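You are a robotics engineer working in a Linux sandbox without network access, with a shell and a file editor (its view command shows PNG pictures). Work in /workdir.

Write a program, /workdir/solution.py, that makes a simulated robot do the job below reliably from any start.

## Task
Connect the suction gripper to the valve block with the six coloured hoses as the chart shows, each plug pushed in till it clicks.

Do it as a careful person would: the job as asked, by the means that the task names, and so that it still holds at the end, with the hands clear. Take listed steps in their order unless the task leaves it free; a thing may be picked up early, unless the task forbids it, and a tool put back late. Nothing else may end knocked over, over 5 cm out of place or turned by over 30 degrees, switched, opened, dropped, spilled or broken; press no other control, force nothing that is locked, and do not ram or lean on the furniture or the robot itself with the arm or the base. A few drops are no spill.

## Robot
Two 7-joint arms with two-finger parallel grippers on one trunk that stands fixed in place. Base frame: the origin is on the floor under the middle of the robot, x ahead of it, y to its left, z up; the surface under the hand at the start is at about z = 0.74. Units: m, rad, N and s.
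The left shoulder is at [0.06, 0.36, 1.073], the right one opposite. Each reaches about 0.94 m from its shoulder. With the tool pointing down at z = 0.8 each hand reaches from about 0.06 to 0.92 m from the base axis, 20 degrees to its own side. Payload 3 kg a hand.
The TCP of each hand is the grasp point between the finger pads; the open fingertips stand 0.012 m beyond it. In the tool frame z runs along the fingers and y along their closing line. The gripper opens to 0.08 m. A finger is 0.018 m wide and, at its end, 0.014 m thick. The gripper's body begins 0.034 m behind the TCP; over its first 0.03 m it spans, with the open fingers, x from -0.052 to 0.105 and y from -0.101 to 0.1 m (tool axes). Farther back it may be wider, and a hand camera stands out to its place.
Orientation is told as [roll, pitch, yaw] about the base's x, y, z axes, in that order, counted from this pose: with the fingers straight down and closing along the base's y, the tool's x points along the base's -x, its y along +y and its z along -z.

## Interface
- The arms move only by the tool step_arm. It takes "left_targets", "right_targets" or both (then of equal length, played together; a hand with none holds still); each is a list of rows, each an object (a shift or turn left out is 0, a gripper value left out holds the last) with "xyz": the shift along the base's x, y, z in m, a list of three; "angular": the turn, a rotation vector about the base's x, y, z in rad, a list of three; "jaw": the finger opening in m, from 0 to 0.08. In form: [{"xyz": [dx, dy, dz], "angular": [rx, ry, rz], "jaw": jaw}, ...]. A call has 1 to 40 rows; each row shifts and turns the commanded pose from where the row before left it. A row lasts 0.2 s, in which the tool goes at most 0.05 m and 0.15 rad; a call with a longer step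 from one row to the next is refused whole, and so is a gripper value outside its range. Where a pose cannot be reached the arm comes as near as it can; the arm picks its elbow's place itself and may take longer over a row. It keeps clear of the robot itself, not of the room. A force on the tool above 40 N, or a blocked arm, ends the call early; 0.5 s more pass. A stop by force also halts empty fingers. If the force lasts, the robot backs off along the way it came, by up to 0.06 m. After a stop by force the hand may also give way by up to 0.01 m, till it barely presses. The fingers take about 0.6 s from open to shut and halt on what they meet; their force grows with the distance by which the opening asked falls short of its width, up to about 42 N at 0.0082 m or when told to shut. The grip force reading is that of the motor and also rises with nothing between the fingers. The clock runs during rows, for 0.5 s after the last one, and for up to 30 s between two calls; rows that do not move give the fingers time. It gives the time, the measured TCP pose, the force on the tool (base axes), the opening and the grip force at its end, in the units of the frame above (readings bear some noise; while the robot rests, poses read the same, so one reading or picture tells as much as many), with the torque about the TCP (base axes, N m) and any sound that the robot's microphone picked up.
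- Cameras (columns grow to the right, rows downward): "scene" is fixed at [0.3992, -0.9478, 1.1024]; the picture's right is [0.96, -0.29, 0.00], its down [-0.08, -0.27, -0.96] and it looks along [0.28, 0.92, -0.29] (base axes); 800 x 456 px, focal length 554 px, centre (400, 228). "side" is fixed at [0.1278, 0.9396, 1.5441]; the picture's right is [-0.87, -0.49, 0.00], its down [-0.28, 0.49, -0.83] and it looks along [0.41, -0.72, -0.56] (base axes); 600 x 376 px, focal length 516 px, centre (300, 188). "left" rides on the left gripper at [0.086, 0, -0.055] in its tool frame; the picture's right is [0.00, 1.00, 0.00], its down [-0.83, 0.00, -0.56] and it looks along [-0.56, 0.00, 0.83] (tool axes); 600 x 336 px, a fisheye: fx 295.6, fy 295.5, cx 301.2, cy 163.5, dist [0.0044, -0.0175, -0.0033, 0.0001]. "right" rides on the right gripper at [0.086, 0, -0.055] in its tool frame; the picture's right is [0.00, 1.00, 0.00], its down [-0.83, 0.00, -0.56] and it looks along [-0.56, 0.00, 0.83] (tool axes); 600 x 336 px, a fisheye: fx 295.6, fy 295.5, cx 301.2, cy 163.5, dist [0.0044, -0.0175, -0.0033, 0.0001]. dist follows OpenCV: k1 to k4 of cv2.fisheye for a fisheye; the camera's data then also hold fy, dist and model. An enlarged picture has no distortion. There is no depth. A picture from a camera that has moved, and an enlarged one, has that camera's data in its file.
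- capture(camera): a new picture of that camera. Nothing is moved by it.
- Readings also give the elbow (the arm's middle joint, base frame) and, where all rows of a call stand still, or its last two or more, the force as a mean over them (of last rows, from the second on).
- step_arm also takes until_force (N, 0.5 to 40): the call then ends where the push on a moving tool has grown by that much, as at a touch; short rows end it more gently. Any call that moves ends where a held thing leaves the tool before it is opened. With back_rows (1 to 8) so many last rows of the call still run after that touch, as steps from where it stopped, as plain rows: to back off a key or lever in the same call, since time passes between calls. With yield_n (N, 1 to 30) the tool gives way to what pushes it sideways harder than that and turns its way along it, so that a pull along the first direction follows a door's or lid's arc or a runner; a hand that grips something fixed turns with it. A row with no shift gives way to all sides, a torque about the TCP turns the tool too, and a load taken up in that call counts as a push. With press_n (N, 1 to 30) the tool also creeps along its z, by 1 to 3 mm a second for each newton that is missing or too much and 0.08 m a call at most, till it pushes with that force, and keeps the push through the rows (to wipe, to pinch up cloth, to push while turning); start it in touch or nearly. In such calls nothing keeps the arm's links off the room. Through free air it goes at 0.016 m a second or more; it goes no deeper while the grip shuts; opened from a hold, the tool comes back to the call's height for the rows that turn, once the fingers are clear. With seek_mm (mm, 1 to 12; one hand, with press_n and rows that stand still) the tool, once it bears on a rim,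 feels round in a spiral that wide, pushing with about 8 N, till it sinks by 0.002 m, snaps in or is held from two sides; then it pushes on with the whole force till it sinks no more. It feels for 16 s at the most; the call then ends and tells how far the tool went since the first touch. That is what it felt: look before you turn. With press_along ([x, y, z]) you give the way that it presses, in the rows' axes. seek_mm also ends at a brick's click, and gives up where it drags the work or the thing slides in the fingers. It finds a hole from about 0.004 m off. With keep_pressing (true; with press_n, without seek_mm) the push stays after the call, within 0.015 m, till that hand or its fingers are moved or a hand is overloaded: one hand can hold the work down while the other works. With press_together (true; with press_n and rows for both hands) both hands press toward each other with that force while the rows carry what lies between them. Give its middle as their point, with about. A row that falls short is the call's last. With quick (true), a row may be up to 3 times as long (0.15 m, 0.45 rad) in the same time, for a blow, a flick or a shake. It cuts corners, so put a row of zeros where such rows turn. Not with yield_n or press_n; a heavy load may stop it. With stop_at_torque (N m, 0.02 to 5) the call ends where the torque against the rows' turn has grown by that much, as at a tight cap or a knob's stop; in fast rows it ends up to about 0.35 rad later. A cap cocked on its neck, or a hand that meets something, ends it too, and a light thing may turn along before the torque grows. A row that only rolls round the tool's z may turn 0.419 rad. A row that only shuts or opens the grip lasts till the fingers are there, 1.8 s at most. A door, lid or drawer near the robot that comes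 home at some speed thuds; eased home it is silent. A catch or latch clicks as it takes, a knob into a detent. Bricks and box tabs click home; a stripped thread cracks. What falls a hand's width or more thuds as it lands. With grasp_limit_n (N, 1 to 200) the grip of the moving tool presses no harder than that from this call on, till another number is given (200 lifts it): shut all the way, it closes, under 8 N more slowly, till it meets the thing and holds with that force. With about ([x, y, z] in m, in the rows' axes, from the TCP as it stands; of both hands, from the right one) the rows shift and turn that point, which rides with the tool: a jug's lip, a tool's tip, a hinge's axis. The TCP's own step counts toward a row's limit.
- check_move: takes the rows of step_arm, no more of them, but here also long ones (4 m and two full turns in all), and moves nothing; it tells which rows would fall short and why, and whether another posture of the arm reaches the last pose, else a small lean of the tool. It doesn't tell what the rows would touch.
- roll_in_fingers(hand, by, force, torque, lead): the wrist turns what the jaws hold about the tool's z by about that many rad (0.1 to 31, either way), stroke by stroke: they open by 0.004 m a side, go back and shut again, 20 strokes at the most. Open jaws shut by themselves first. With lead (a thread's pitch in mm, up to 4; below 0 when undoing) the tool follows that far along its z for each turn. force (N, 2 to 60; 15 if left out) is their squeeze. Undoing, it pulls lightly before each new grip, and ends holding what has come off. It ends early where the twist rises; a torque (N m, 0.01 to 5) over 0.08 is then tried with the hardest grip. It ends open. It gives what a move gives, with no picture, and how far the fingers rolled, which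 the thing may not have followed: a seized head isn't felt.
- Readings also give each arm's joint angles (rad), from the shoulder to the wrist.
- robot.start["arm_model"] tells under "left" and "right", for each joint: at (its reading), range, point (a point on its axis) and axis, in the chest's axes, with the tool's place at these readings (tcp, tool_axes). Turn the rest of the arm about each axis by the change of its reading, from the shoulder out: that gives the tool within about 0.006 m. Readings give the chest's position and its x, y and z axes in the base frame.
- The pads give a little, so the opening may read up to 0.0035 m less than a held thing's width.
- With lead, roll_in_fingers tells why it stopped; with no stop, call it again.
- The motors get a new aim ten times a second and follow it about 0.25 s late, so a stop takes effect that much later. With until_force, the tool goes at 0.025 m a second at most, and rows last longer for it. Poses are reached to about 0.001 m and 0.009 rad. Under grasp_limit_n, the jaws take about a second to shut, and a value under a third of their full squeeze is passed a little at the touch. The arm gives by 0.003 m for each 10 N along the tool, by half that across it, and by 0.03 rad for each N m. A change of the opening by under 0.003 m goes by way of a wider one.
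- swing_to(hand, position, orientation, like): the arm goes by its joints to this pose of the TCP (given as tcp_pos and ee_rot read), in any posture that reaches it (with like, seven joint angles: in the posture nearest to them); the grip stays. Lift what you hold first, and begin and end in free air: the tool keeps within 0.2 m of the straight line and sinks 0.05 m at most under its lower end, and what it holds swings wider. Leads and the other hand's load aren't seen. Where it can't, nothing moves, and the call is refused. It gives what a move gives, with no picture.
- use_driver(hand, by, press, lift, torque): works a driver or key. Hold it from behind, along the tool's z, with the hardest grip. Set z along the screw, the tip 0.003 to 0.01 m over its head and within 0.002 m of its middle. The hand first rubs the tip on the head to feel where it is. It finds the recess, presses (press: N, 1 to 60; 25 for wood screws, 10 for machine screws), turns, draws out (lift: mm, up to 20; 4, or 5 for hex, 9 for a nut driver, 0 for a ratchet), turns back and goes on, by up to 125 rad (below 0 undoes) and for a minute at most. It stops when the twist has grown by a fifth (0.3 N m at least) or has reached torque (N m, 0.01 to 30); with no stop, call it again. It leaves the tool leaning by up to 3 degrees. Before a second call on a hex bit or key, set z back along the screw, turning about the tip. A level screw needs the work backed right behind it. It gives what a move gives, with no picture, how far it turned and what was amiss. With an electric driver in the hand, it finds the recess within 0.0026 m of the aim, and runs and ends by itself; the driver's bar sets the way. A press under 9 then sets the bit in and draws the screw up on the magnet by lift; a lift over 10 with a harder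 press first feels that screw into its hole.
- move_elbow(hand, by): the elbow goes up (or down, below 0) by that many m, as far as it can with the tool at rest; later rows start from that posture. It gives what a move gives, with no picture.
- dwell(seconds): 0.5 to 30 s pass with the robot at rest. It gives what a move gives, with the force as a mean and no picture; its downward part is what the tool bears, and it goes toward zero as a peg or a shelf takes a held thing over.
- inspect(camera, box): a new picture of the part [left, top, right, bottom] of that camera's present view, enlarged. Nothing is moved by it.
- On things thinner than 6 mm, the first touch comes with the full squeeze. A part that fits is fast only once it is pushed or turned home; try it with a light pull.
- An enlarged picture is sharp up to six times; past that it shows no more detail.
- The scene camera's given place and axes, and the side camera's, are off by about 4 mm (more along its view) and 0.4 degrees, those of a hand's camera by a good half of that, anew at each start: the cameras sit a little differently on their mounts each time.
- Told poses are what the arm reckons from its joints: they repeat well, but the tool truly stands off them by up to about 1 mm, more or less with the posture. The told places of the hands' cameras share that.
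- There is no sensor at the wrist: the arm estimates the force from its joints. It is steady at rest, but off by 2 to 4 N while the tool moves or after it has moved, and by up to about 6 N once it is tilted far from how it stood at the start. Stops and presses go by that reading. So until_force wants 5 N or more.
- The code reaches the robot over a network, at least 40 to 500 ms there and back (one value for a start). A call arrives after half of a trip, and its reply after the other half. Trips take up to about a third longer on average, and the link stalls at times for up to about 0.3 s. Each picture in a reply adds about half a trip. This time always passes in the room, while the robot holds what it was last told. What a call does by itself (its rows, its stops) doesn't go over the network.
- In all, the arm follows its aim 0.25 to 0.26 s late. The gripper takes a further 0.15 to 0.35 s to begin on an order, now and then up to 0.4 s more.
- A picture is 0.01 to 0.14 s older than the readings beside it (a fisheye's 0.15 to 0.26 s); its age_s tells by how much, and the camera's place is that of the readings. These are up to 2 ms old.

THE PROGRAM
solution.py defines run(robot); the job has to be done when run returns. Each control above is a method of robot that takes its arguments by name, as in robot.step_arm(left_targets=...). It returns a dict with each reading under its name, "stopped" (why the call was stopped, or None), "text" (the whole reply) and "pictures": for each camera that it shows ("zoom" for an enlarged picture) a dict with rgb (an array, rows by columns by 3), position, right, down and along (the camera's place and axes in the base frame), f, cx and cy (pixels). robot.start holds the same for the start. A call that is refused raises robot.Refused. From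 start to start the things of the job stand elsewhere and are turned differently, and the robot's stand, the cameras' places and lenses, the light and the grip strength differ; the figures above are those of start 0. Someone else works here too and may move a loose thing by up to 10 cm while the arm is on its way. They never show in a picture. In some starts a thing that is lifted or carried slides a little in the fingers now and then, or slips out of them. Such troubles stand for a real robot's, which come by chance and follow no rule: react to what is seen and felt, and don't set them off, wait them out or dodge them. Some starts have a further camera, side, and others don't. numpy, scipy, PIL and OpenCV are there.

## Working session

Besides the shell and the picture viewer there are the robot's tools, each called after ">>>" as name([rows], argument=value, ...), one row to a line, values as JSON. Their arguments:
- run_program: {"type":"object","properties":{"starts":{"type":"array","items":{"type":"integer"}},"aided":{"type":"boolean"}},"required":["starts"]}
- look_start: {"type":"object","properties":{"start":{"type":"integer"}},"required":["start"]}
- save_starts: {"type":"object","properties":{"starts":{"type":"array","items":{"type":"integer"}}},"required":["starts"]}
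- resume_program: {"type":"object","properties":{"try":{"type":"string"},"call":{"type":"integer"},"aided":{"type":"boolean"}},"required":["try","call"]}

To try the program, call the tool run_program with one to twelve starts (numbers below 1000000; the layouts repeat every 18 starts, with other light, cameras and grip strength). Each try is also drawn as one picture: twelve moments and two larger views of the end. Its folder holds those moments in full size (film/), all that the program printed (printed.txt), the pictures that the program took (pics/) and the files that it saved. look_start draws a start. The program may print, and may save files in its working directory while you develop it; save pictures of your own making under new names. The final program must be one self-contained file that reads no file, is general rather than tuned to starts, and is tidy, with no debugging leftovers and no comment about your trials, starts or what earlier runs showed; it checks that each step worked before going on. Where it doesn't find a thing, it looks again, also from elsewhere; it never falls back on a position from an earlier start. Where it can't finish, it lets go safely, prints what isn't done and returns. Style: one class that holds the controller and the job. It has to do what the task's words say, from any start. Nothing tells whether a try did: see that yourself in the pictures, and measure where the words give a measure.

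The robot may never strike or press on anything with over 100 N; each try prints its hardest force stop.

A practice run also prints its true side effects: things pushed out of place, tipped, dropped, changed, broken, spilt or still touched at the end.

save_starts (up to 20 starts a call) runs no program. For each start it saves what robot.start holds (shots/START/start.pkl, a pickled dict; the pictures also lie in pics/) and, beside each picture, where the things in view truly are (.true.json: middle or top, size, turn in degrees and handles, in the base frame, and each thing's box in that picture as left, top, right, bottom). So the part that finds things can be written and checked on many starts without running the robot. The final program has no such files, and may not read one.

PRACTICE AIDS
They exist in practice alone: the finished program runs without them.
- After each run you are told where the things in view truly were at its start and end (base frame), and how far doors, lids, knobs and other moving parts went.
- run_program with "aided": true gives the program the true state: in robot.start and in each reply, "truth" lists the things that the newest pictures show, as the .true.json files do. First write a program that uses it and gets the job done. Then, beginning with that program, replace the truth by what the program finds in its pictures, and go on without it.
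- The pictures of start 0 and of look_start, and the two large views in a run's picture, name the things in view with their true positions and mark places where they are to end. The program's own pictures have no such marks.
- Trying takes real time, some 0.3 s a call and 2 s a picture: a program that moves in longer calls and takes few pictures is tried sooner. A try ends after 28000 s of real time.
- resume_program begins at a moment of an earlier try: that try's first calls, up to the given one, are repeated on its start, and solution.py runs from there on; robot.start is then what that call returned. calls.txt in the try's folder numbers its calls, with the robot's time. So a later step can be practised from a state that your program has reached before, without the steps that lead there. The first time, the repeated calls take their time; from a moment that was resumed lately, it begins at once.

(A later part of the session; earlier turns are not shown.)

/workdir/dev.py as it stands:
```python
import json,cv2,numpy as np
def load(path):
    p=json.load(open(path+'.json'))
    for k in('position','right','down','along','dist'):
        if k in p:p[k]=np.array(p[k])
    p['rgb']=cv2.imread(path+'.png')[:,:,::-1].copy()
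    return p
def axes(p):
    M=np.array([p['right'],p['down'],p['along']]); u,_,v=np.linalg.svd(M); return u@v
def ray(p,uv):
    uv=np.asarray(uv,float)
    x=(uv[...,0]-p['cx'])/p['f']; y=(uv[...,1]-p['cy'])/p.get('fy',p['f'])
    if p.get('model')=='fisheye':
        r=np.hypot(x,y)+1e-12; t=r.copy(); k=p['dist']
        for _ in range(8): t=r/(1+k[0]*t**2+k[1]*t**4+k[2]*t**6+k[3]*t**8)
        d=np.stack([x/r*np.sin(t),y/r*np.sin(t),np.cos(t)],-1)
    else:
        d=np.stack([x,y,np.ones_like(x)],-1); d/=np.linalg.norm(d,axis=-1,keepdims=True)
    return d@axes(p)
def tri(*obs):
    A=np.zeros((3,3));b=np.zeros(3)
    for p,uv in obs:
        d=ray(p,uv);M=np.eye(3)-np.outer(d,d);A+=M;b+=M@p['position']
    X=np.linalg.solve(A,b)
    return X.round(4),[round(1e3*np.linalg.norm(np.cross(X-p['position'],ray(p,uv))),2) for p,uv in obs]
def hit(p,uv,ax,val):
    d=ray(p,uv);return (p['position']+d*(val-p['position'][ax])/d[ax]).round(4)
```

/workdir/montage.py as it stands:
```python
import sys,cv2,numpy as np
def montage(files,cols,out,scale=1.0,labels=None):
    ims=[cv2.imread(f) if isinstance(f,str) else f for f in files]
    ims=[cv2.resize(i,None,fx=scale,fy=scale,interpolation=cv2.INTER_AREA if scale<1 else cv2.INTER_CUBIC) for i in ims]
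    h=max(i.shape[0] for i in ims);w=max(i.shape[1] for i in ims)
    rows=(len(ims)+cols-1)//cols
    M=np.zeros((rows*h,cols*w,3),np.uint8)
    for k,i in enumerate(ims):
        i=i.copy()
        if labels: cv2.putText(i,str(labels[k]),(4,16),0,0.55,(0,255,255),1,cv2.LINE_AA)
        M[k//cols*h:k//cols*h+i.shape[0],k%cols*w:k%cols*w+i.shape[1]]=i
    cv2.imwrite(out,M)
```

>>> run_program(starts=[0,1,2,3,4,5,6,7,8])

```text
start 0: the program ran to its end; ended at 6 s after 9 calls; force stops 0; side effects: none; picture: runs/005_start0/film.png
truly, at the start (base frame, m): blue hose middle [0.671, -0.115, 0.743]; blue hose plug middle [0.652, 0.196, 0.747], turned -176.0 degrees; blue hose plug middle [0.692, -0.426, 0.747], turned -170.0 degrees; red hose middle [0.569, 0.025, 0.743]; red hose plug middle [0.572, 0.337, 0.747], turned 179.0 degrees; red hose plug middle [0.566, -0.286, 0.747], turned 179.0 degrees; yellow hose middle [0.693, -0.051, 0.743]; yellow hose plug middle [0.685, 0.261, 0.747], turned -179.0 degrees; yellow hose plug middle [0.72, -0.361, 0.747], turned -170.0 degrees; green hose middle [0.615, -0.155, 0.744]; green hose plug middle [0.602, 0.156, 0.747], turned -177.0 degrees; green hose plug middle [0.623, -0.466, 0.747], turned -178.0 degrees; black hose middle [0.735, -0.095, 0.743]; black hose plug middle [0.74, 0.217, 0.747], turned 179.0 degrees; black hose plug middle [0.73, -0.406, 0.747], turned 179.0 degrees; orange hose middle [0.631, 0.024, 0.743]
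truly, at the end (base frame, m): blue hose middle [0.671, -0.115, 0.743]; blue hose plug middle [0.652, 0.196, 0.747], turned -176.0 degrees; blue hose plug middle [0.692, -0.426, 0.747], turned -170.0 degrees; red hose middle [0.569, 0.025, 0.743]; red hose plug middle [0.572, 0.337, 0.747], turned 179.0 degrees; red hose plug middle [0.566, -0.286, 0.747], turned 179.0 degrees; yellow hose middle [0.693, -0.051, 0.743]; yellow hose plug middle [0.685, 0.261, 0.747], turned -179.0 degrees; yellow hose plug middle [0.72, -0.361, 0.747], turned -170.0 degrees; green hose middle [0.615, -0.155, 0.744]; green hose plug middle [0.602, 0.156, 0.747], turned -177.0 degrees; green hose plug middle [0.623, -0.466, 0.747], turned -178.0 degrees; black hose middle [0.735, -0.095, 0.743]; black hose plug middle [0.74, 0.217, 0.747], turned 179.0 degrees; black hose plug middle [0.73, -0.406, 0.747], turned 179.0 degrees; orange hose middle [0.631, 0.024, 0.743]
591 607

start 1: the program ran to its end; ended at 7 s after 9 calls; force stops 0; side effects: none; picture: runs/005_start1/film.png
truly, at the start (base frame, m): blue hose middle [0.691, -0.191, 0.744]; blue hose plug middle [0.759, 0.11, 0.747], turned 163.0 degrees; blue hose plug middle [0.676, -0.5, 0.747], turned -179.0 degrees; red hose middle [0.551, -0.178, 0.743]; red hose plug middle [0.539, 0.134, 0.747], turned -178.0 degrees; red hose plug middle [0.563, -0.489, 0.747], turned -178.0 degrees; yellow hose middle [0.738, -0.075, 0.743]; yellow hose plug middle [0.695, 0.23, 0.747], turned -179.0 degrees; yellow hose plug middle [0.744, -0.377, 0.747], turned 165.0 degrees; green hose middle [0.606, -0.21, 0.743]; green hose plug middle [0.591, 0.102, 0.747], turned -177.0 degrees; green hose plug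 middle [0.621, -0.521, 0.747], turned -177.0 degrees; black hose middle [0.715, -0.224, 0.744]; black hose plug middle [0.763, 0.078, 0.747], turned 158.0 degrees; black hose plug middle [0.709, -0.534, 0.747], turned 178.0 degrees; orange hose middle [0.645, -0.035, 0.743]
truly, at the end (base frame, m): blue hose middle [0.691, -0.191, 0.744]; blue hose plug middle [0.759, 0.11, 0.747], turned 163.0 degrees; blue hose plug middle [0.676, -0.5, 0.747], turned -179.0 degrees; red hose middle [0.551, -0.178, 0.743]; red hose plug middle [0.539, 0.134, 0.747], turned -178.0 degrees; red hose plug middle [0.563, -0.489, 0.747], turned -178.0 degrees; yellow hose middle [0.738, -0.075, 0.743]; yellow hose plug middle [0.695, 0.23, 0.747], turned -179.0 degrees; yellow hose plug middle [0.744, -0.377, 0.747], turned 165.0 degrees; green hose middle [0.606, -0.21, 0.743]; green hose plug middle [0.591, 0.102, 0.747], turned -177.0 degrees; green hose plug middle [0.621, -0.521, 0.747], turned -177.0 degrees; black hose middle [0.715, -0.224, 0.744]; black hose plug middle [0.763, 0.078, 0.747], turned 158.0 degrees; black hose plug middle [0.709, -0.534, 0.747], turned 178.0 degrees; orange hose middle [0.645, -0.035, 0.743]
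621 637

start 2: the program ran to its end; ended at 8 s after 9 calls; force stops 0; side effects: none; picture: runs/005_start2/film.png
truly, at the start (base frame, m): blue hose middle [0.667, -0.11, 0.745]; blue hose plug middle [0.657, 0.202, 0.747], turned -176.0 degrees; blue hose plug middle [0.669, -0.421, 0.747], turned 180.0 degrees; red hose middle [0.567, 0.019, 0.743]; red hose plug middle [0.574, 0.331, 0.747], turned 175.0 degrees; red hose plug middle [0.563, -0.293, 0.747], turned 179.0 degrees; yellow hose middle [0.723, 0.08, 0.743]; yellow hose plug middle [0.741, 0.39, 0.747], turned 176.0 degrees; yellow hose plug middle [0.69, -0.23, 0.747], turned 176.0 degrees; green hose middle [0.601, -0.056, 0.746]; green hose plug middle [0.675, 0.243, 0.749], turned 158.0 degrees; green hose plug middle [0.582, -0.365, 0.747], turned -180.0 degrees; black hose middle [0.752, -0.117, 0.744]; black hose plug middle [0.682, 0.182, 0.747], turned -156.0 degrees; black hose plug middle [0.763, -0.426, 0.747], turned -177.0 degrees; orange hose middle [0.702, 0.081, 0.746]
truly, at the end (base frame, m): blue hose middle [0.667, -0.11, 0.745]; blue hose plug middle [0.657, 0.202, 0.747], turned -176.0 degrees; blue hose plug middle [0.669, -0.421, 0.747], turned 180.0 degrees; red hose middle [0.567, 0.019, 0.743]; red hose plug middle [0.574, 0.331, 0.747], turned 175.0 degrees; red hose plug middle [0.563, -0.293, 0.747], turned 179.0 degrees; yellow hose middle [0.723, 0.08, 0.743]; yellow hose plug middle [0.741, 0.39, 0.747], turned 176.0 degrees; yellow hose plug middle [0.69, -0.23, 0.747], turned 176.0 degrees; green hose middle [0.601, -0.056, 0.746]; green hose plug middle [0.675, 0.243, 0.749], turned 158.0 degrees; green hose plug middle [0.582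, -0.365, 0.747], turned -180.0 degrees; black hose middle [0.752, -0.117, 0.744]; black hose plug middle [0.682, 0.182, 0.747], turned -156.0 degrees; black hose plug middle [0.763, -0.426, 0.747], turned -177.0 degrees; orange hose middle [0.702, 0.081, 0.746]
597 614

start 3: the program ran to its end; ended at 9 s after 9 calls; force stops 0; side effects: none; picture: runs/005_start3/film.png
truly, at the start (base frame, m): blue hose middle [0.697, -0.139, 0.744]; blue hose plug middle [0.721, 0.162, 0.747], turned 157.0 degrees; blue hose plug middle [0.718, -0.448, 0.747], turned 178.0 degrees; red hose middle [0.542, 0.088, 0.743]; red hose plug middle [0.55, 0.399, 0.747], turned 179.0 degrees; red hose plug middle [0.525, -0.223, 0.747], turned 173.0 degrees; yellow hose middle [0.722, 0.074, 0.745]; yellow hose plug middle [0.738, 0.384, 0.747], turned -178.0 degrees; yellow hose plug middle [0.641, -0.22, 0.747], turned 150.0 degrees; green hose middle [0.566, 0.001, 0.743]; green hose plug middle [0.592, 0.311, 0.747], turned 175.0 degrees; green hose plug middle [0.538, -0.309, 0.747], turned 172.0 degrees; black hose middle [0.666, -0.07, 0.743]; black hose plug middle [0.662, 0.241, 0.747], turned 179.0 degrees; black hose plug middle [0.676, -0.382, 0.747], turned -179.0 degrees; orange hose middle [0.662, -0.01, 0.748]
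truly, at the end (base frame, m): blue hose middle [0.697, -0.139, 0.744]; blue hose plug middle [0.721, 0.162, 0.747], turned 157.0 degrees; blue hose plug middle [0.718, -0.448, 0.747], turned 178.0 degrees; red hose middle [0.542, 0.088, 0.743]; red hose plug middle [0.55, 0.399, 0.747], turned 179.0 degrees; red hose plug middle [0.525, -0.223, 0.747], turned 173.0 degrees; yellow hose middle [0.722, 0.074, 0.745]; yellow hose plug middle [0.738, 0.384, 0.747], turned -178.0 degrees; yellow hose plug middle [0.641, -0.22, 0.747], turned 150.0 degrees; green hose middle [0.566, 0.001, 0.743]; green hose plug middle [0.592, 0.311, 0.747], turned 175.0 degrees; green hose plug middle [0.538, -0.309, 0.747], turned 172.0 degrees; black hose middle [0.666, -0.07, 0.743]; black hose plug middle [0.662, 0.241, 0.747], turned 179.0 degrees; black hose plug middle [0.676, -0.382, 0.747], turned -179.0 degrees; orange hose middle [0.662, -0.01, 0.748]
630 647

start 4: the program ran to its end; ended at 9 s after 9 calls; force stops 0; side effects: none; picture: runs/005_start4/film.png
truly, at the start (base frame, m): blue hose middle [0.753, -0.151, 0.743]; blue hose plug middle [0.744, 0.161, 0.747], turned -176.0 degrees; blue hose plug middle [0.784, -0.459, 0.747], turned -165.0 degrees; red hose middle [0.568, 0.023, 0.743]; red hose plug middle [0.596, 0.333, 0.747], turned 175.0 degrees; red hose plug middle [0.523, -0.285, 0.747], turned 166.0 degrees; yellow hose middle [0.721, 0.019, 0.743]; yellow hose plug middle [0.738, 0.33, 0.747], turned 177.0 degrees; yellow hose plug middle [0.707, -0.291, 0.747], turned -176.0 degrees; green hose middle [0.605, -0.147, 0.744]; green hose plug middle [0.594, 0.162, 0.747], turned -174.0 degrees; green hose plug middle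 [0.657, -0.45, 0.747], turned -157.0 degrees; black hose middle [0.707, 0.056, 0.745]; black hose plug middle [0.657, 0.363, 0.747], turned -172.0 degrees; black hose plug middle [0.741, -0.251, 0.747], turned 176.0 degrees; orange hose middle [0.612, -0.088, 0.743]
truly, at the end (base frame, m): blue hose middle [0.753, -0.151, 0.743]; blue hose plug middle [0.744, 0.161, 0.747], turned -176.0 degrees; blue hose plug middle [0.784, -0.459, 0.747], turned -165.0 degrees; red hose middle [0.568, 0.023, 0.743]; red hose plug middle [0.596, 0.333, 0.747], turned 175.0 degrees; red hose plug middle [0.523, -0.285, 0.747], turned 166.0 degrees; yellow hose middle [0.721, 0.019, 0.743]; yellow hose plug middle [0.738, 0.33, 0.747], turned 177.0 degrees; yellow hose plug middle [0.707, -0.291, 0.747], turned -176.0 degrees; green hose middle [0.605, -0.147, 0.744]; green hose plug middle [0.594, 0.162, 0.747], turned -174.0 degrees; green hose plug middle [0.657, -0.45, 0.747], turned -157.0 degrees; black hose middle [0.707, 0.056, 0.745]; black hose plug middle [0.657, 0.363, 0.747], turned -172.0 degrees; black hose plug middle [0.741, -0.251, 0.747], turned 176.0 degrees; orange hose middle [0.612, -0.088, 0.743]
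599 616

start 5: the program ran to its end; ended at 7 s after 9 calls; force stops 0; side effects: none; picture: runs/005_start5/film.png
truly, at the start (base frame, m): blue hose middle [0.657, -0.072, 0.744]; blue hose plug middle [0.594, 0.229, 0.747], turned -160.0 degrees; blue hose plug middle [0.658, -0.381, 0.747], turned 179.0 degrees; red hose middle [0.556, -0.057, 0.743]; red hose plug middle [0.557, 0.255, 0.747], turned 180.0 degrees; red hose plug middle [0.555, -0.368, 0.747], turned 180.0 degrees; yellow hose middle [0.69, 0.098, 0.743]; yellow hose plug middle [0.655, 0.406, 0.747], turned -176.0 degrees; yellow hose plug middle [0.701, -0.212, 0.747], turned -177.0 degrees; green hose middle [0.603, -0.12, 0.743]; green hose plug middle [0.591, 0.192, 0.747], turned -175.0 degrees; green hose plug middle [0.614, -0.431, 0.747], turned -178.0 degrees; black hose middle [0.719, -0.052, 0.743]; black hose plug middle [0.729, 0.26, 0.747], turned 178.0 degrees; black hose plug middle [0.709, -0.363, 0.747], turned 178.0 degrees; orange hose middle [0.664, 0.061, 0.744]
truly, at the end (base frame, m): blue hose middle [0.657, -0.072, 0.744]; blue hose plug middle [0.594, 0.229, 0.747], turned -160.0 degrees; blue hose plug middle [0.658, -0.381, 0.747], turned 179.0 degrees; red hose middle [0.556, -0.057, 0.743]; red hose plug middle [0.557, 0.255, 0.747], turned 180.0 degrees; red hose plug middle [0.555, -0.368, 0.747], turned 180.0 degrees; yellow hose middle [0.69, 0.098, 0.743]; yellow hose plug middle [0.655, 0.406, 0.747], turned -176.0 degrees; yellow hose plug middle [0.701, -0.212, 0.747], turned -177.0 degrees; green hose middle [0.603, -0.12, 0.743]; green hose plug middle [0.591, 0.192, 0.747], turned -175.0 degrees; green hose plug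 middle [0.614, -0.431, 0.747], turned -178.0 degrees; black hose middle [0.719, -0.052, 0.743]; black hose plug middle [0.729, 0.26, 0.747], turned 178.0 degrees; black hose plug middle [0.709, -0.363, 0.747], turned 178.0 degrees; orange hose middle [0.664, 0.061, 0.744]
628 644

start 6: the program ran to its end; ended at 10 s after 9 calls; force stops 0; side effects: none; picture: runs/005_start6/film.png
truly, at the start (base frame, m): blue hose middle [0.67, -0.083, 0.743]; blue hose plug middle [0.662, 0.229, 0.747], turned -178.0 degrees; blue hose plug middle [0.679, -0.394, 0.747], turned -178.0 degrees; red hose middle [0.573, 0.052, 0.743]; red hose plug middle [0.593, 0.362, 0.747], turned 177.0 degrees; red hose plug middle [0.55, -0.259, 0.747], turned 176.0 degrees; yellow hose middle [0.742, 0.033, 0.744]; yellow hose plug middle [0.778, 0.342, 0.747], turned -7.0 degrees; yellow hose plug middle [0.702, -0.276, 0.747], turned -8.0 degrees; green hose middle [0.605, -0.151, 0.744]; green hose plug middle [0.556, 0.155, 0.747], turned -163.0 degrees; green hose plug middle [0.636, -0.461, 0.747], turned -175.0 degrees; black hose middle [0.733, 0.007, 0.744]; black hose plug middle [0.728, 0.315, 0.747], turned 171.0 degrees; black hose plug middle [0.722, -0.299, 0.747], turned 165.0 degrees; orange hose middle [0.614, -0.068, 0.744]
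truly, at the end (base frame, m): blue hose middle [0.67, -0.083, 0.743]; blue hose plug middle [0.662, 0.229, 0.747], turned -178.0 degrees; blue hose plug middle [0.679, -0.394, 0.747], turned -178.0 degrees; red hose middle [0.573, 0.052, 0.743]; red hose plug middle [0.593, 0.362, 0.747], turned 177.0 degrees; red hose plug middle [0.55, -0.259, 0.747], turned 176.0 degrees; yellow hose middle [0.742, 0.033, 0.744]; yellow hose plug middle [0.778, 0.342, 0.747], turned -7.0 degrees; yellow hose plug middle [0.702, -0.276, 0.747], turned -8.0 degrees; green hose middle [0.605, -0.151, 0.744]; green hose plug middle [0.556, 0.155, 0.747], turned -163.0 degrees; green hose plug middle [0.636, -0.461, 0.747], turned -175.0 degrees; black hose middle [0.733, 0.007, 0.744]; black hose plug middle [0.728, 0.315, 0.747], turned 171.0 degrees; black hose plug middle [0.722, -0.299, 0.747], turned 165.0 degrees; orange hose middle [0.614, -0.068, 0.744]
650 665

start 7: the program ran to its end; ended at 10 s after 9 calls; force stops 0; side effects: none; picture: runs/005_start7/film.png
truly, at the start (base frame, m): blue hose middle [0.699, -0.066, 0.744]; blue hose plug middle [0.705, 0.245, 0.747], turned -177.0 degrees; blue hose plug middle [0.682, -0.375, 0.747], turned -175.0 degrees; red hose middle [0.598, 0.072, 0.743]; red hose plug middle [0.587, 0.384, 0.747], turned -178.0 degrees; red hose plug middle [0.609, -0.239, 0.747], turned -179.0 degrees; yellow hose middle [0.777, 0.066, 0.743]; yellow hose plug middle [0.755, 0.377, 0.747], turned -176.0 degrees; yellow hose plug middle [0.798, -0.244, 0.747], turned -176.0 degrees; green hose middle [0.686, -0.081, 0.743]; green hose plug middle [0.648, 0.227, 0.747], turned -174.0 degrees; green hose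 plug middle [0.721, -0.39, 0.747], turned -174.0 degrees; black hose middle [0.802, -0.05, 0.743]; black hose plug middle [0.786, 0.261, 0.747], turned -177.0 degrees; black hose plug middle [0.818, -0.361, 0.747], turned -177.0 degrees; orange hose middle [0.669, 0.076, 0.744]
truly, at the end (base frame, m): blue hose middle [0.699, -0.066, 0.744]; blue hose plug middle [0.705, 0.245, 0.747], turned -177.0 degrees; blue hose plug middle [0.682, -0.375, 0.747], turned -175.0 degrees; red hose middle [0.598, 0.072, 0.743]; red hose plug middle [0.587, 0.384, 0.747], turned -178.0 degrees; red hose plug middle [0.609, -0.239, 0.747], turned -179.0 degrees; yellow hose middle [0.777, 0.066, 0.743]; yellow hose plug middle [0.755, 0.377, 0.747], turned -176.0 degrees; yellow hose plug middle [0.798, -0.244, 0.747], turned -176.0 degrees; green hose middle [0.686, -0.081, 0.743]; green hose plug middle [0.648, 0.227, 0.747], turned -174.0 degrees; green hose plug middle [0.721, -0.39, 0.747], turned -174.0 degrees; black hose middle [0.802, -0.05, 0.743]; black hose plug middle [0.786, 0.261, 0.747], turned -177.0 degrees; black hose plug middle [0.818, -0.361, 0.747], turned -177.0 degrees; orange hose middle [0.669, 0.076, 0.744]
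621 639

start 8: the program ran to its end; ended at 10 s after 9 calls; force stops 0; side effects: none; picture: runs/005_start8/film.png
truly, at the start (base frame, m): blue hose middle [0.671, -0.086, 0.743]; blue hose plug middle [0.662, 0.226, 0.747], turned -178.0 degrees; blue hose plug middle [0.68, -0.397, 0.747], turned -178.0 degrees; red hose middle [0.557, -0.001, 0.743]; red hose plug middle [0.557, 0.311, 0.747], turned 180.0 degrees; red hose plug middle [0.557, -0.312, 0.747], turned 180.0 degrees; yellow hose middle [0.719, 0.074, 0.743]; yellow hose plug middle [0.753, 0.383, 0.747], turned 177.0 degrees; yellow hose plug middle [0.688, -0.236, 0.747], turned 177.0 degrees; green hose middle [0.602, -0.105, 0.743]; green hose plug middle [0.603, 0.207, 0.747], turned -178.0 degrees; green hose plug middle [0.596, -0.416, 0.747], turned 179.0 degrees; black hose middle [0.738, 0.044, 0.744]; black hose plug middle [0.703, 0.349, 0.747], turned 178.0 degrees; black hose plug middle [0.751, -0.261, 0.747], turned 172.0 degrees; orange hose middle [0.625, -0.025, 0.743]
truly, at the end (base frame, m): blue hose middle [0.671, -0.086, 0.743]; blue hose plug middle [0.662, 0.226, 0.747], turned -178.0 degrees; blue hose plug middle [0.68, -0.397, 0.747], turned -178.0 degrees; red hose middle [0.557, -0.001, 0.743]; red hose plug middle [0.557, 0.311, 0.747], turned 180.0 degrees; red hose plug middle [0.557, -0.312, 0.747], turned 180.0 degrees; yellow hose middle [0.719, 0.074, 0.743]; yellow hose plug middle [0.753, 0.383, 0.747], turned 177.0 degrees; yellow hose plug middle [0.688, -0.236, 0.747], turned 177.0 degrees; green hose middle [0.602, -0.105, 0.743]; green hose plug middle [0.603, 0.207, 0.747], turned -178.0 degrees; green hose plug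 middle [0.596, -0.416, 0.747], turned 179.0 degrees; black hose middle [0.738, 0.044, 0.744]; black hose plug middle [0.703, 0.349, 0.747], turned 178.0 degrees; black hose plug middle [0.751, -0.261, 0.747], turned 172.0 degrees; orange hose middle [0.625, -0.025, 0.743]
592 609
```

```bash
cd /workdir
cat >> dev.py <<'E'
def proj(p,X):
    c=(np.asarray(X,float)-p['position'])@axes(p).T
    if p.get('model')=='fisheye':
        r=np.hypot(c[...,0],c[...,1])+1e-12; t=np.arctan2(r,c[...,2]); k=p['dist']
        s=t*(1+k[0]*t**2+k[1]*t**4+k[2]*t**6+k[3]*t**8)/r
    else: s=1/c[...,2]
    return np.stack([p['cx']+p['f']*c[...,0]*s,p['cy']+p.get('fy',p['f'])*c[...,1]*s],-1)
def top(p,z=0.747,x=(0.42,1.0),y=(-0.65,0.65),res=0.001):
    xs=np.arange(x[1],x[0],-res);ys=np.arange(y[1],y[0],-res)
    G=np.stack(np.broadcast_arrays(xs[:,None],ys[None],z),-1)
    uv=proj(p,G).astype(np.float32)
    return cv2.remap(p['rgb'],uv[...,0],uv[...,1],cv2.INTER_CUBIC)
E
ls runs/005_start0/pics | tr '\n' ' '; python3 - <<'E'
from dev import *
from montage import *
ims=[]
for s in (2,6,7):
    d=f'runs/005_start{s}/pics/'
    a=top(load(d+'002_left'),y=(-0.15,0.6));b=top(load(d+'003_right'),y=(-0.6,0.15))
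    ims+=[a[:,:,::-1],b[:,:,::-1]]
montage(ims,2,'v/a.png')
E
```

```text
000_left.json 000_left.png 000_right.json 000_right.png 000_scene.json 000_scene.png 000_side.json 000_side.png 002_left.json 002_left.png 003_right.json 003_right.png 005_left.json 005_left.png 006_right.json 006_right.png 009_left.json 009_left.png 010_right.json 010_right.png 
```

View /workdir/v/a.png

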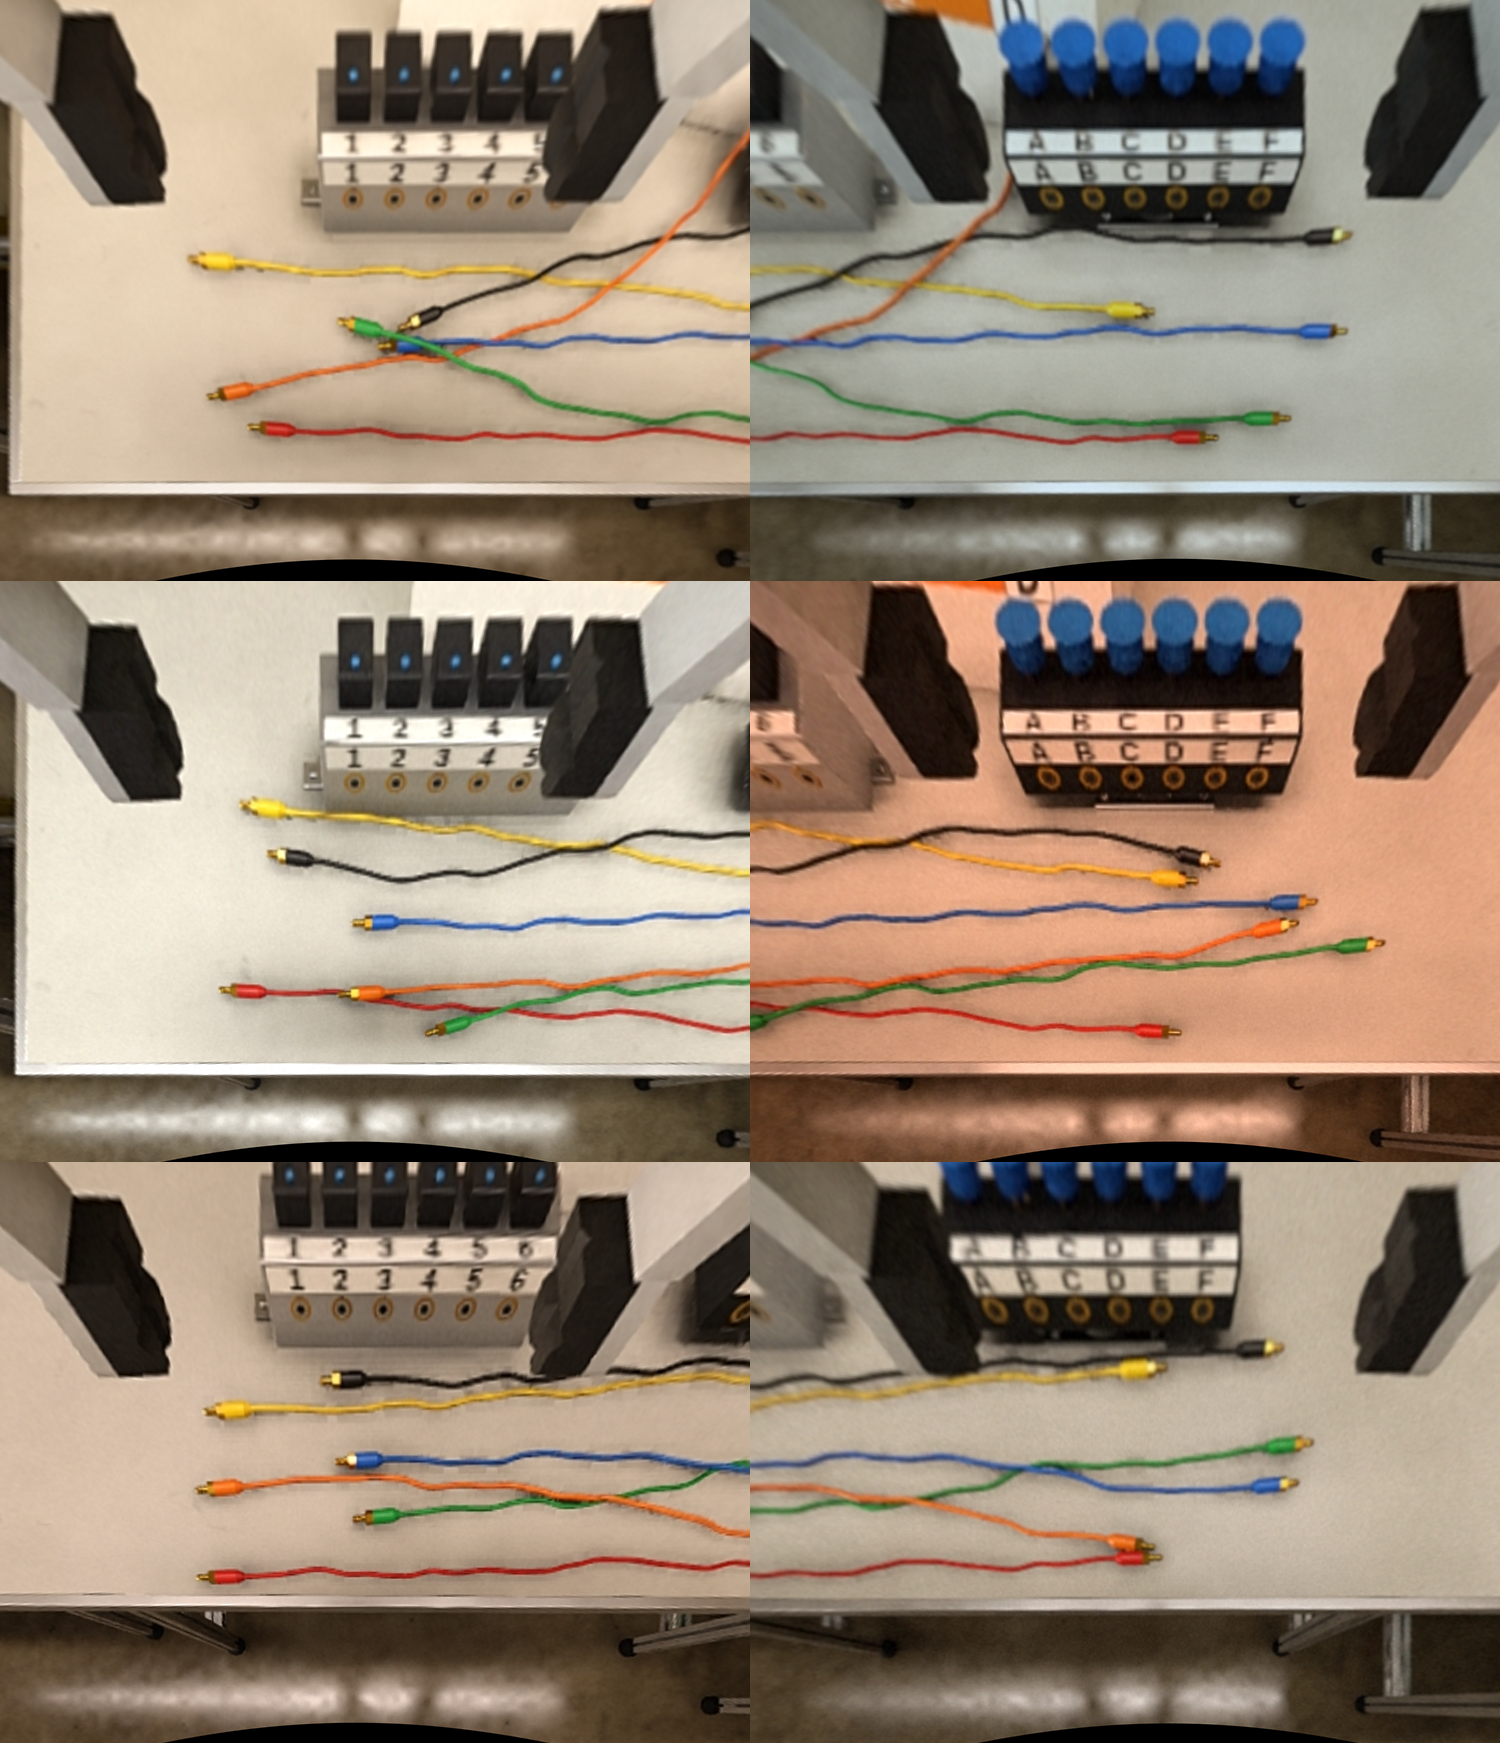

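>>> save_starts(starts=[18,19,20,21,22,23,24,25,26,27,28,29,30,31,32,33,34,35])

```text
shots/18: start.pkl, pics/000_scene.true.json, pics/000_right.true.json, pics/000_left.true.json, pics/000_side.true.json
shots/19: start.pkl, pics/000_scene.true.json, pics/000_right.true.json, pics/000_left.true.json, pics/000_side.true.json
shots/20: start.pkl, pics/000_scene.true.json, pics/000_right.true.json, pics/000_left.true.json, pics/000_side.true.json
shots/21: start.pkl, pics/000_scene.true.json, pics/000_right.true.json, pics/000_left.true.json, pics/000_side.true.json
shots/22: start.pkl, pics/000_scene.true.json, pics/000_right.true.json, pics/000_left.true.json, pics/000_side.true.json
shots/23: start.pkl, pics/000_scene.true.json, pics/000_right.true.json, pics/000_left.true.json, pics/000_side.true.json
shots/24: start.pkl, pics/000_scene.true.json, pics/000_right.true.json, pics/000_left.true.json, pics/000_side.true.json
shots/25: start.pkl, pics/000_scene.true.json, pics/000_right.true.json, pics/000_left.true.json, pics/000_side.true.json
shots/26: start.pkl, pics/000_scene.true.json, pics/000_right.true.json, pics/000_left.true.json, pics/000_side.true.json
shots/27: start.pkl, pics/000_scene.true.json, pics/000_right.true.json, pics/000_left.true.json, pics/000_side.true.json
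shots/28: start.pkl, pics/000_scene.true.json, pics/000_right.true.json, pics/000_left.true.json, pics/000_side.true.json
shots/29: start.pkl, pics/000_scene.true.json, pics/000_right.true.json, pics/000_left.true.json, pics/000_side.true.json
shots/30: start.pkl, pics/000_scene.true.json, pics/000_right.true.json, pics/000_left.true.json, pics/000_side.true.json
shots/31: start.pkl, pics/000_scene.true.json, pics/000_right.true.json, pics/000_left.true.json, pics/000_side.true.json
shots/32: start.pkl, pics/000_scene.true.json, pics/000_right.true.json, pics/000_left.true.json, pics/000_side.true.json
shots/33: start.pkl, pics/000_scene.true.json, pics/000_right.true.json, pics/000_left.true.json, pics/000_side.true.json
shots/34: start.pkl, pics/000_scene.true.json, pics/000_right.true.json, pics/000_left.true.json, pics/000_side.true.json
shots/35: start.pkl, pics/000_scene.true.json, pics/000_right.true.json, pics/000_left.true.json, pics/000_side.true.json
```

```bash
cd /workdir; cat >> dev.py <<'E'
import glob
def truth(s):
    seen={}
    for f in glob.glob(f'/workdir/shots/{s}/pics/*.true.json'):
        for t in json.load(open(f))['things']: seen[(t['name'],tuple(t['centre']))]=t
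    return list(seen.values())
E
python3 - <<'E'
from dev import *
import collections,colorsys
D=collections.defaultdict(list)
for s in range(36):
    T=truth(s)
    for cam in('left','right'):
        p=load(f'shots/{s}/pics/000_{cam}')
        m=top(p,x=(0.58,0.75),y=(p['position'][1]-0.2,p['position'][1]+0.2),res=0.003).reshape(-1,3)
        m=m[m.sum(1)>150]
        w=np.median(m,0); D['table'].append(w)
        for t in T:
            if 'plug' not in t['name']: continue
            c=np.array(t['centre']); 
            if abs(c[1]-p['position'][1])>0.3: continue
            a=np.radians(t['yaw']); u=np.array([-np.sin(a),np.cos(a),0]); 
            if u[1]*c[1]<0:u=-u
            for n,off in((t['name'].split()[0],-0.007),('hex',0.009),('nip',0.018)):
                uv=proj(p,c+u*off)
                if not(5<uv[0]<595 and 5<uv[1]<235): continue
                q=cv2.getRectSubPix(p['rgb'].astype(np.float32),(2,2),tuple(map(float,uv))).reshape(-1,3).mean(0)/w
                h,sa,v=colorsys.rgb_to_hsv(*q); D[n].append(((h*360+60)%360-60,sa,v))
np.set_printoptions(precision=2,suppress=True,linewidth=150)
for k,v in D.items(): print(k,len(v)); print(np.percentile(v,[0,5,25,50,75,95,100],axis=0).T)
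E
```

```text
table 72
[[148.   164.55 176.75 192.   204.25 221.   233.  ]
 [140.   153.   166.75 178.5  191.25 206.9  220.  ]
 [122.   133.55 151.75 163.5  175.   192.45 212.  ]]
blue 73
[[160.62 217.62 219.22 219.85 220.54 221.36 222.3 ]
 [  0.51   0.56   0.65   0.7    0.72   0.78   0.83]
 [  0.62   0.79   0.97   1.07   1.14   1.22   1.33]]
hex 347
[[ -1.34  28.73  40.06  43.19  51.96 201.62 243.2 ]
 [  0.02   0.15   0.44   0.58   0.71   0.86   0.94]
 [  0.12   0.5    0.63   0.79   0.97   1.21   1.48]]
nip 346
[[ 10.22  36.52  40.27  42.41  44.78  51.82 286.29]
 [  0.01   0.06   0.28   0.41   0.54   0.63   0.97]
 [  0.14   0.59   0.72   0.81   0.88   0.99   1.19]]
red 64
[[-1.01  0.18  1.11  1.6   2.31  3.71 11.77]
 [ 0.55  0.59  0.64  0.67  0.72  0.81  0.82]
 [ 0.73  0.84  0.95  1.02  1.09  1.16  1.27]]
yellow 72
[[23.68 50.07 51.41 52.28 53.67 57.52 58.41]
 [ 0.5   0.53  0.67  0.73  0.77  0.82  0.85]
 [ 1.01  1.06  1.14  1.2   1.26  1.36  1.37]]
green 67
[[126.35 128.5  131.8  133.17 134.49 135.6  136.74]
 [  0.41   0.5    0.56   0.6    0.63   0.68   0.69]
 [  0.55   0.67   0.77   0.84   0.9    0.96   1.01]]
black 70
[[-56.58 -37.61   5.99  41.86 244.15 267.87 292.23]
 [  0.01   0.01   0.03   0.05   0.07   0.13   0.52]
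 [  0.09   0.19   0.29   0.34   0.39   0.44   0.5 ]]
```

```bash
cd /workdir
python3 -c "
from montage import *
fs=[f'runs/005_start{s}/pics/{n}.png' for s in (1,4,7) for n in ('005_left','009_left','010_right')]
montage(fs,3,'v/a.png')"
```

```text
(no output)
```

View /workdir/v/a.png

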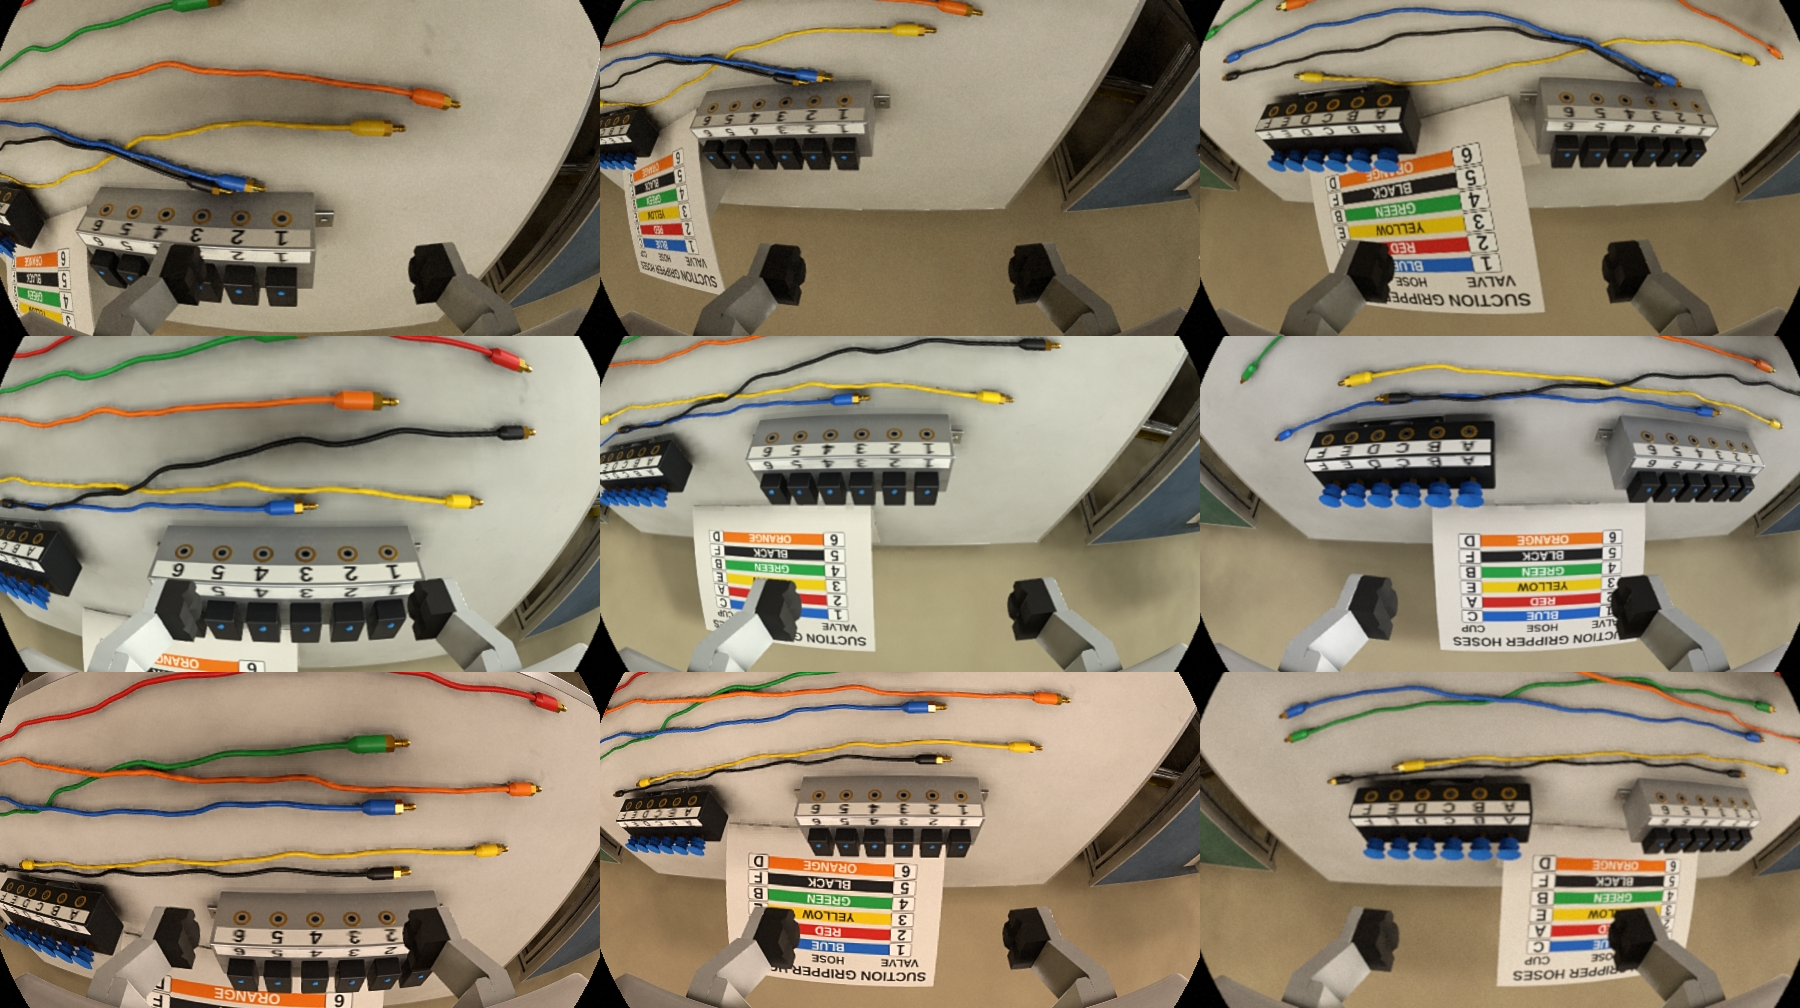

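```bash
cd /workdir; cat > fitchart.py <<'E'
from dev import *
from montage import *
from scipy.optimize import minimize
from scipy.ndimage import map_coordinates,gaussian_filter
def masks(p):
    m=top(p,x=(0.66,0.75),y=(p['position'][1]-0.2,p['position'][1]+0.2),res=0.003).reshape(-1,3); w=np.median(m[m.sum(1)>150],0)
    q=(p['rgb']/w).astype(np.float32); h,s,v=cv2.split(cv2.cvtColor(q,cv2.COLOR_RGB2HSV))
    out=[]
    for hh in(220,2,52,133,None,22):
        a=(v<0.45)&(s<0.4) if hh is None else (abs((h-hh+180)%360-180)<9)&(s>0.4)
        out.append(a.astype(np.float32))
    return out
def pts(v,a,b):
    x,y,yaw,lean=v[:4]
    r=np.array([np.sin(yaw),-np.cos(yaw),0]); f=np.array([np.cos(yaw),np.sin(yaw),0]); up=f*np.sin(lean)+np.array([0,0,np.cos(lean)])
    return np.array([x,y,0.74])+a[...,None]*r+b[...,None]*up
ims=[]
for s,x0 in((4,[0.95,-0.02,0.0]),(0,[0.92,-0.1,0.15]),(1,[0.84,-0.17,0.3])):
    P=[load(f'runs/005_start{s}/pics/'+n) for n in('009_left','010_right')]; M=[masks(p) for p in P]
    def cost(v,sig):
        L,pitch,s0,wd=v[4:]
        tot=0
        for p,m in zip(P,G):
            for k in range(6):
                a,b=np.meshgrid(np.linspace(-.5,.5,50)*L,s0+(5-k)*pitch+np.linspace(-.5,.5,9)*wd)
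                uv=proj(p,pts(v,a,b)); tot+=(map_coordinates(m[k],[uv[...,1],uv[...,0]],order=1)-0.35).mean()*L*wd
        return -tot*1e3
    best=None
    G=[[gaussian_filter(a,5) for a in m] for m in M]
    best=min(([x0[0]+dx,x0[1]+dy,x0[2]+da,0.5,0.17,0.03,0.06,0.024] for dx in np.arange(-.06,.061,.015) for dy in(-.05,0,.05) for da in(-.3,-.15,0,.15)),key=lambda v:cost(v,0))
    v=np.array(best)
    for sig in(3,1.2,0.7):
        G=[[gaussian_filter(a,sig) for a in m] for m in M]
        sc=np.array([.01,.01,.05,.05,.01,.002,.01,.002]); v0=v.copy()
        r=minimize(lambda d:cost(v0+d*sc,sig),np.zeros(8),method='Nelder-Mead',options=dict(initial_simplex=np.vstack([np.zeros(8),np.eye(8)]),maxfev=700)); v=v0+r.x*sc
    print(s,v.round(4),r.fun)
    a,b=np.meshgrid(np.arange(-.2,.2,.001),np.arange(.32,-.02,-.001)); uv=proj(P[1],pts(v,a,b)).astype(np.float32)
    ims.append(cv2.remap(P[1]['rgb'],uv[...,0],uv[...,1],cv2.INTER_CUBIC)[:,:,::-1])
montage(ims,3,'v/a.png',scale=1.25)
E
python3 fitchart.py
```

```text
4 [ 0.9902 -0.0439  0.0509  1.1125  0.2691  0.053   0.0927  0.031 ] -18.014327914741717
0 [ 0.8981 -0.0786  0.1707  0.7802  0.2397  0.0347  0.0904  0.0213] -17.757890578829482
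1 [ 0.9026 -0.3238  0.3616  0.5196  0.2546  0.0323  0.0569  0.0202] -20.421404304355654
```

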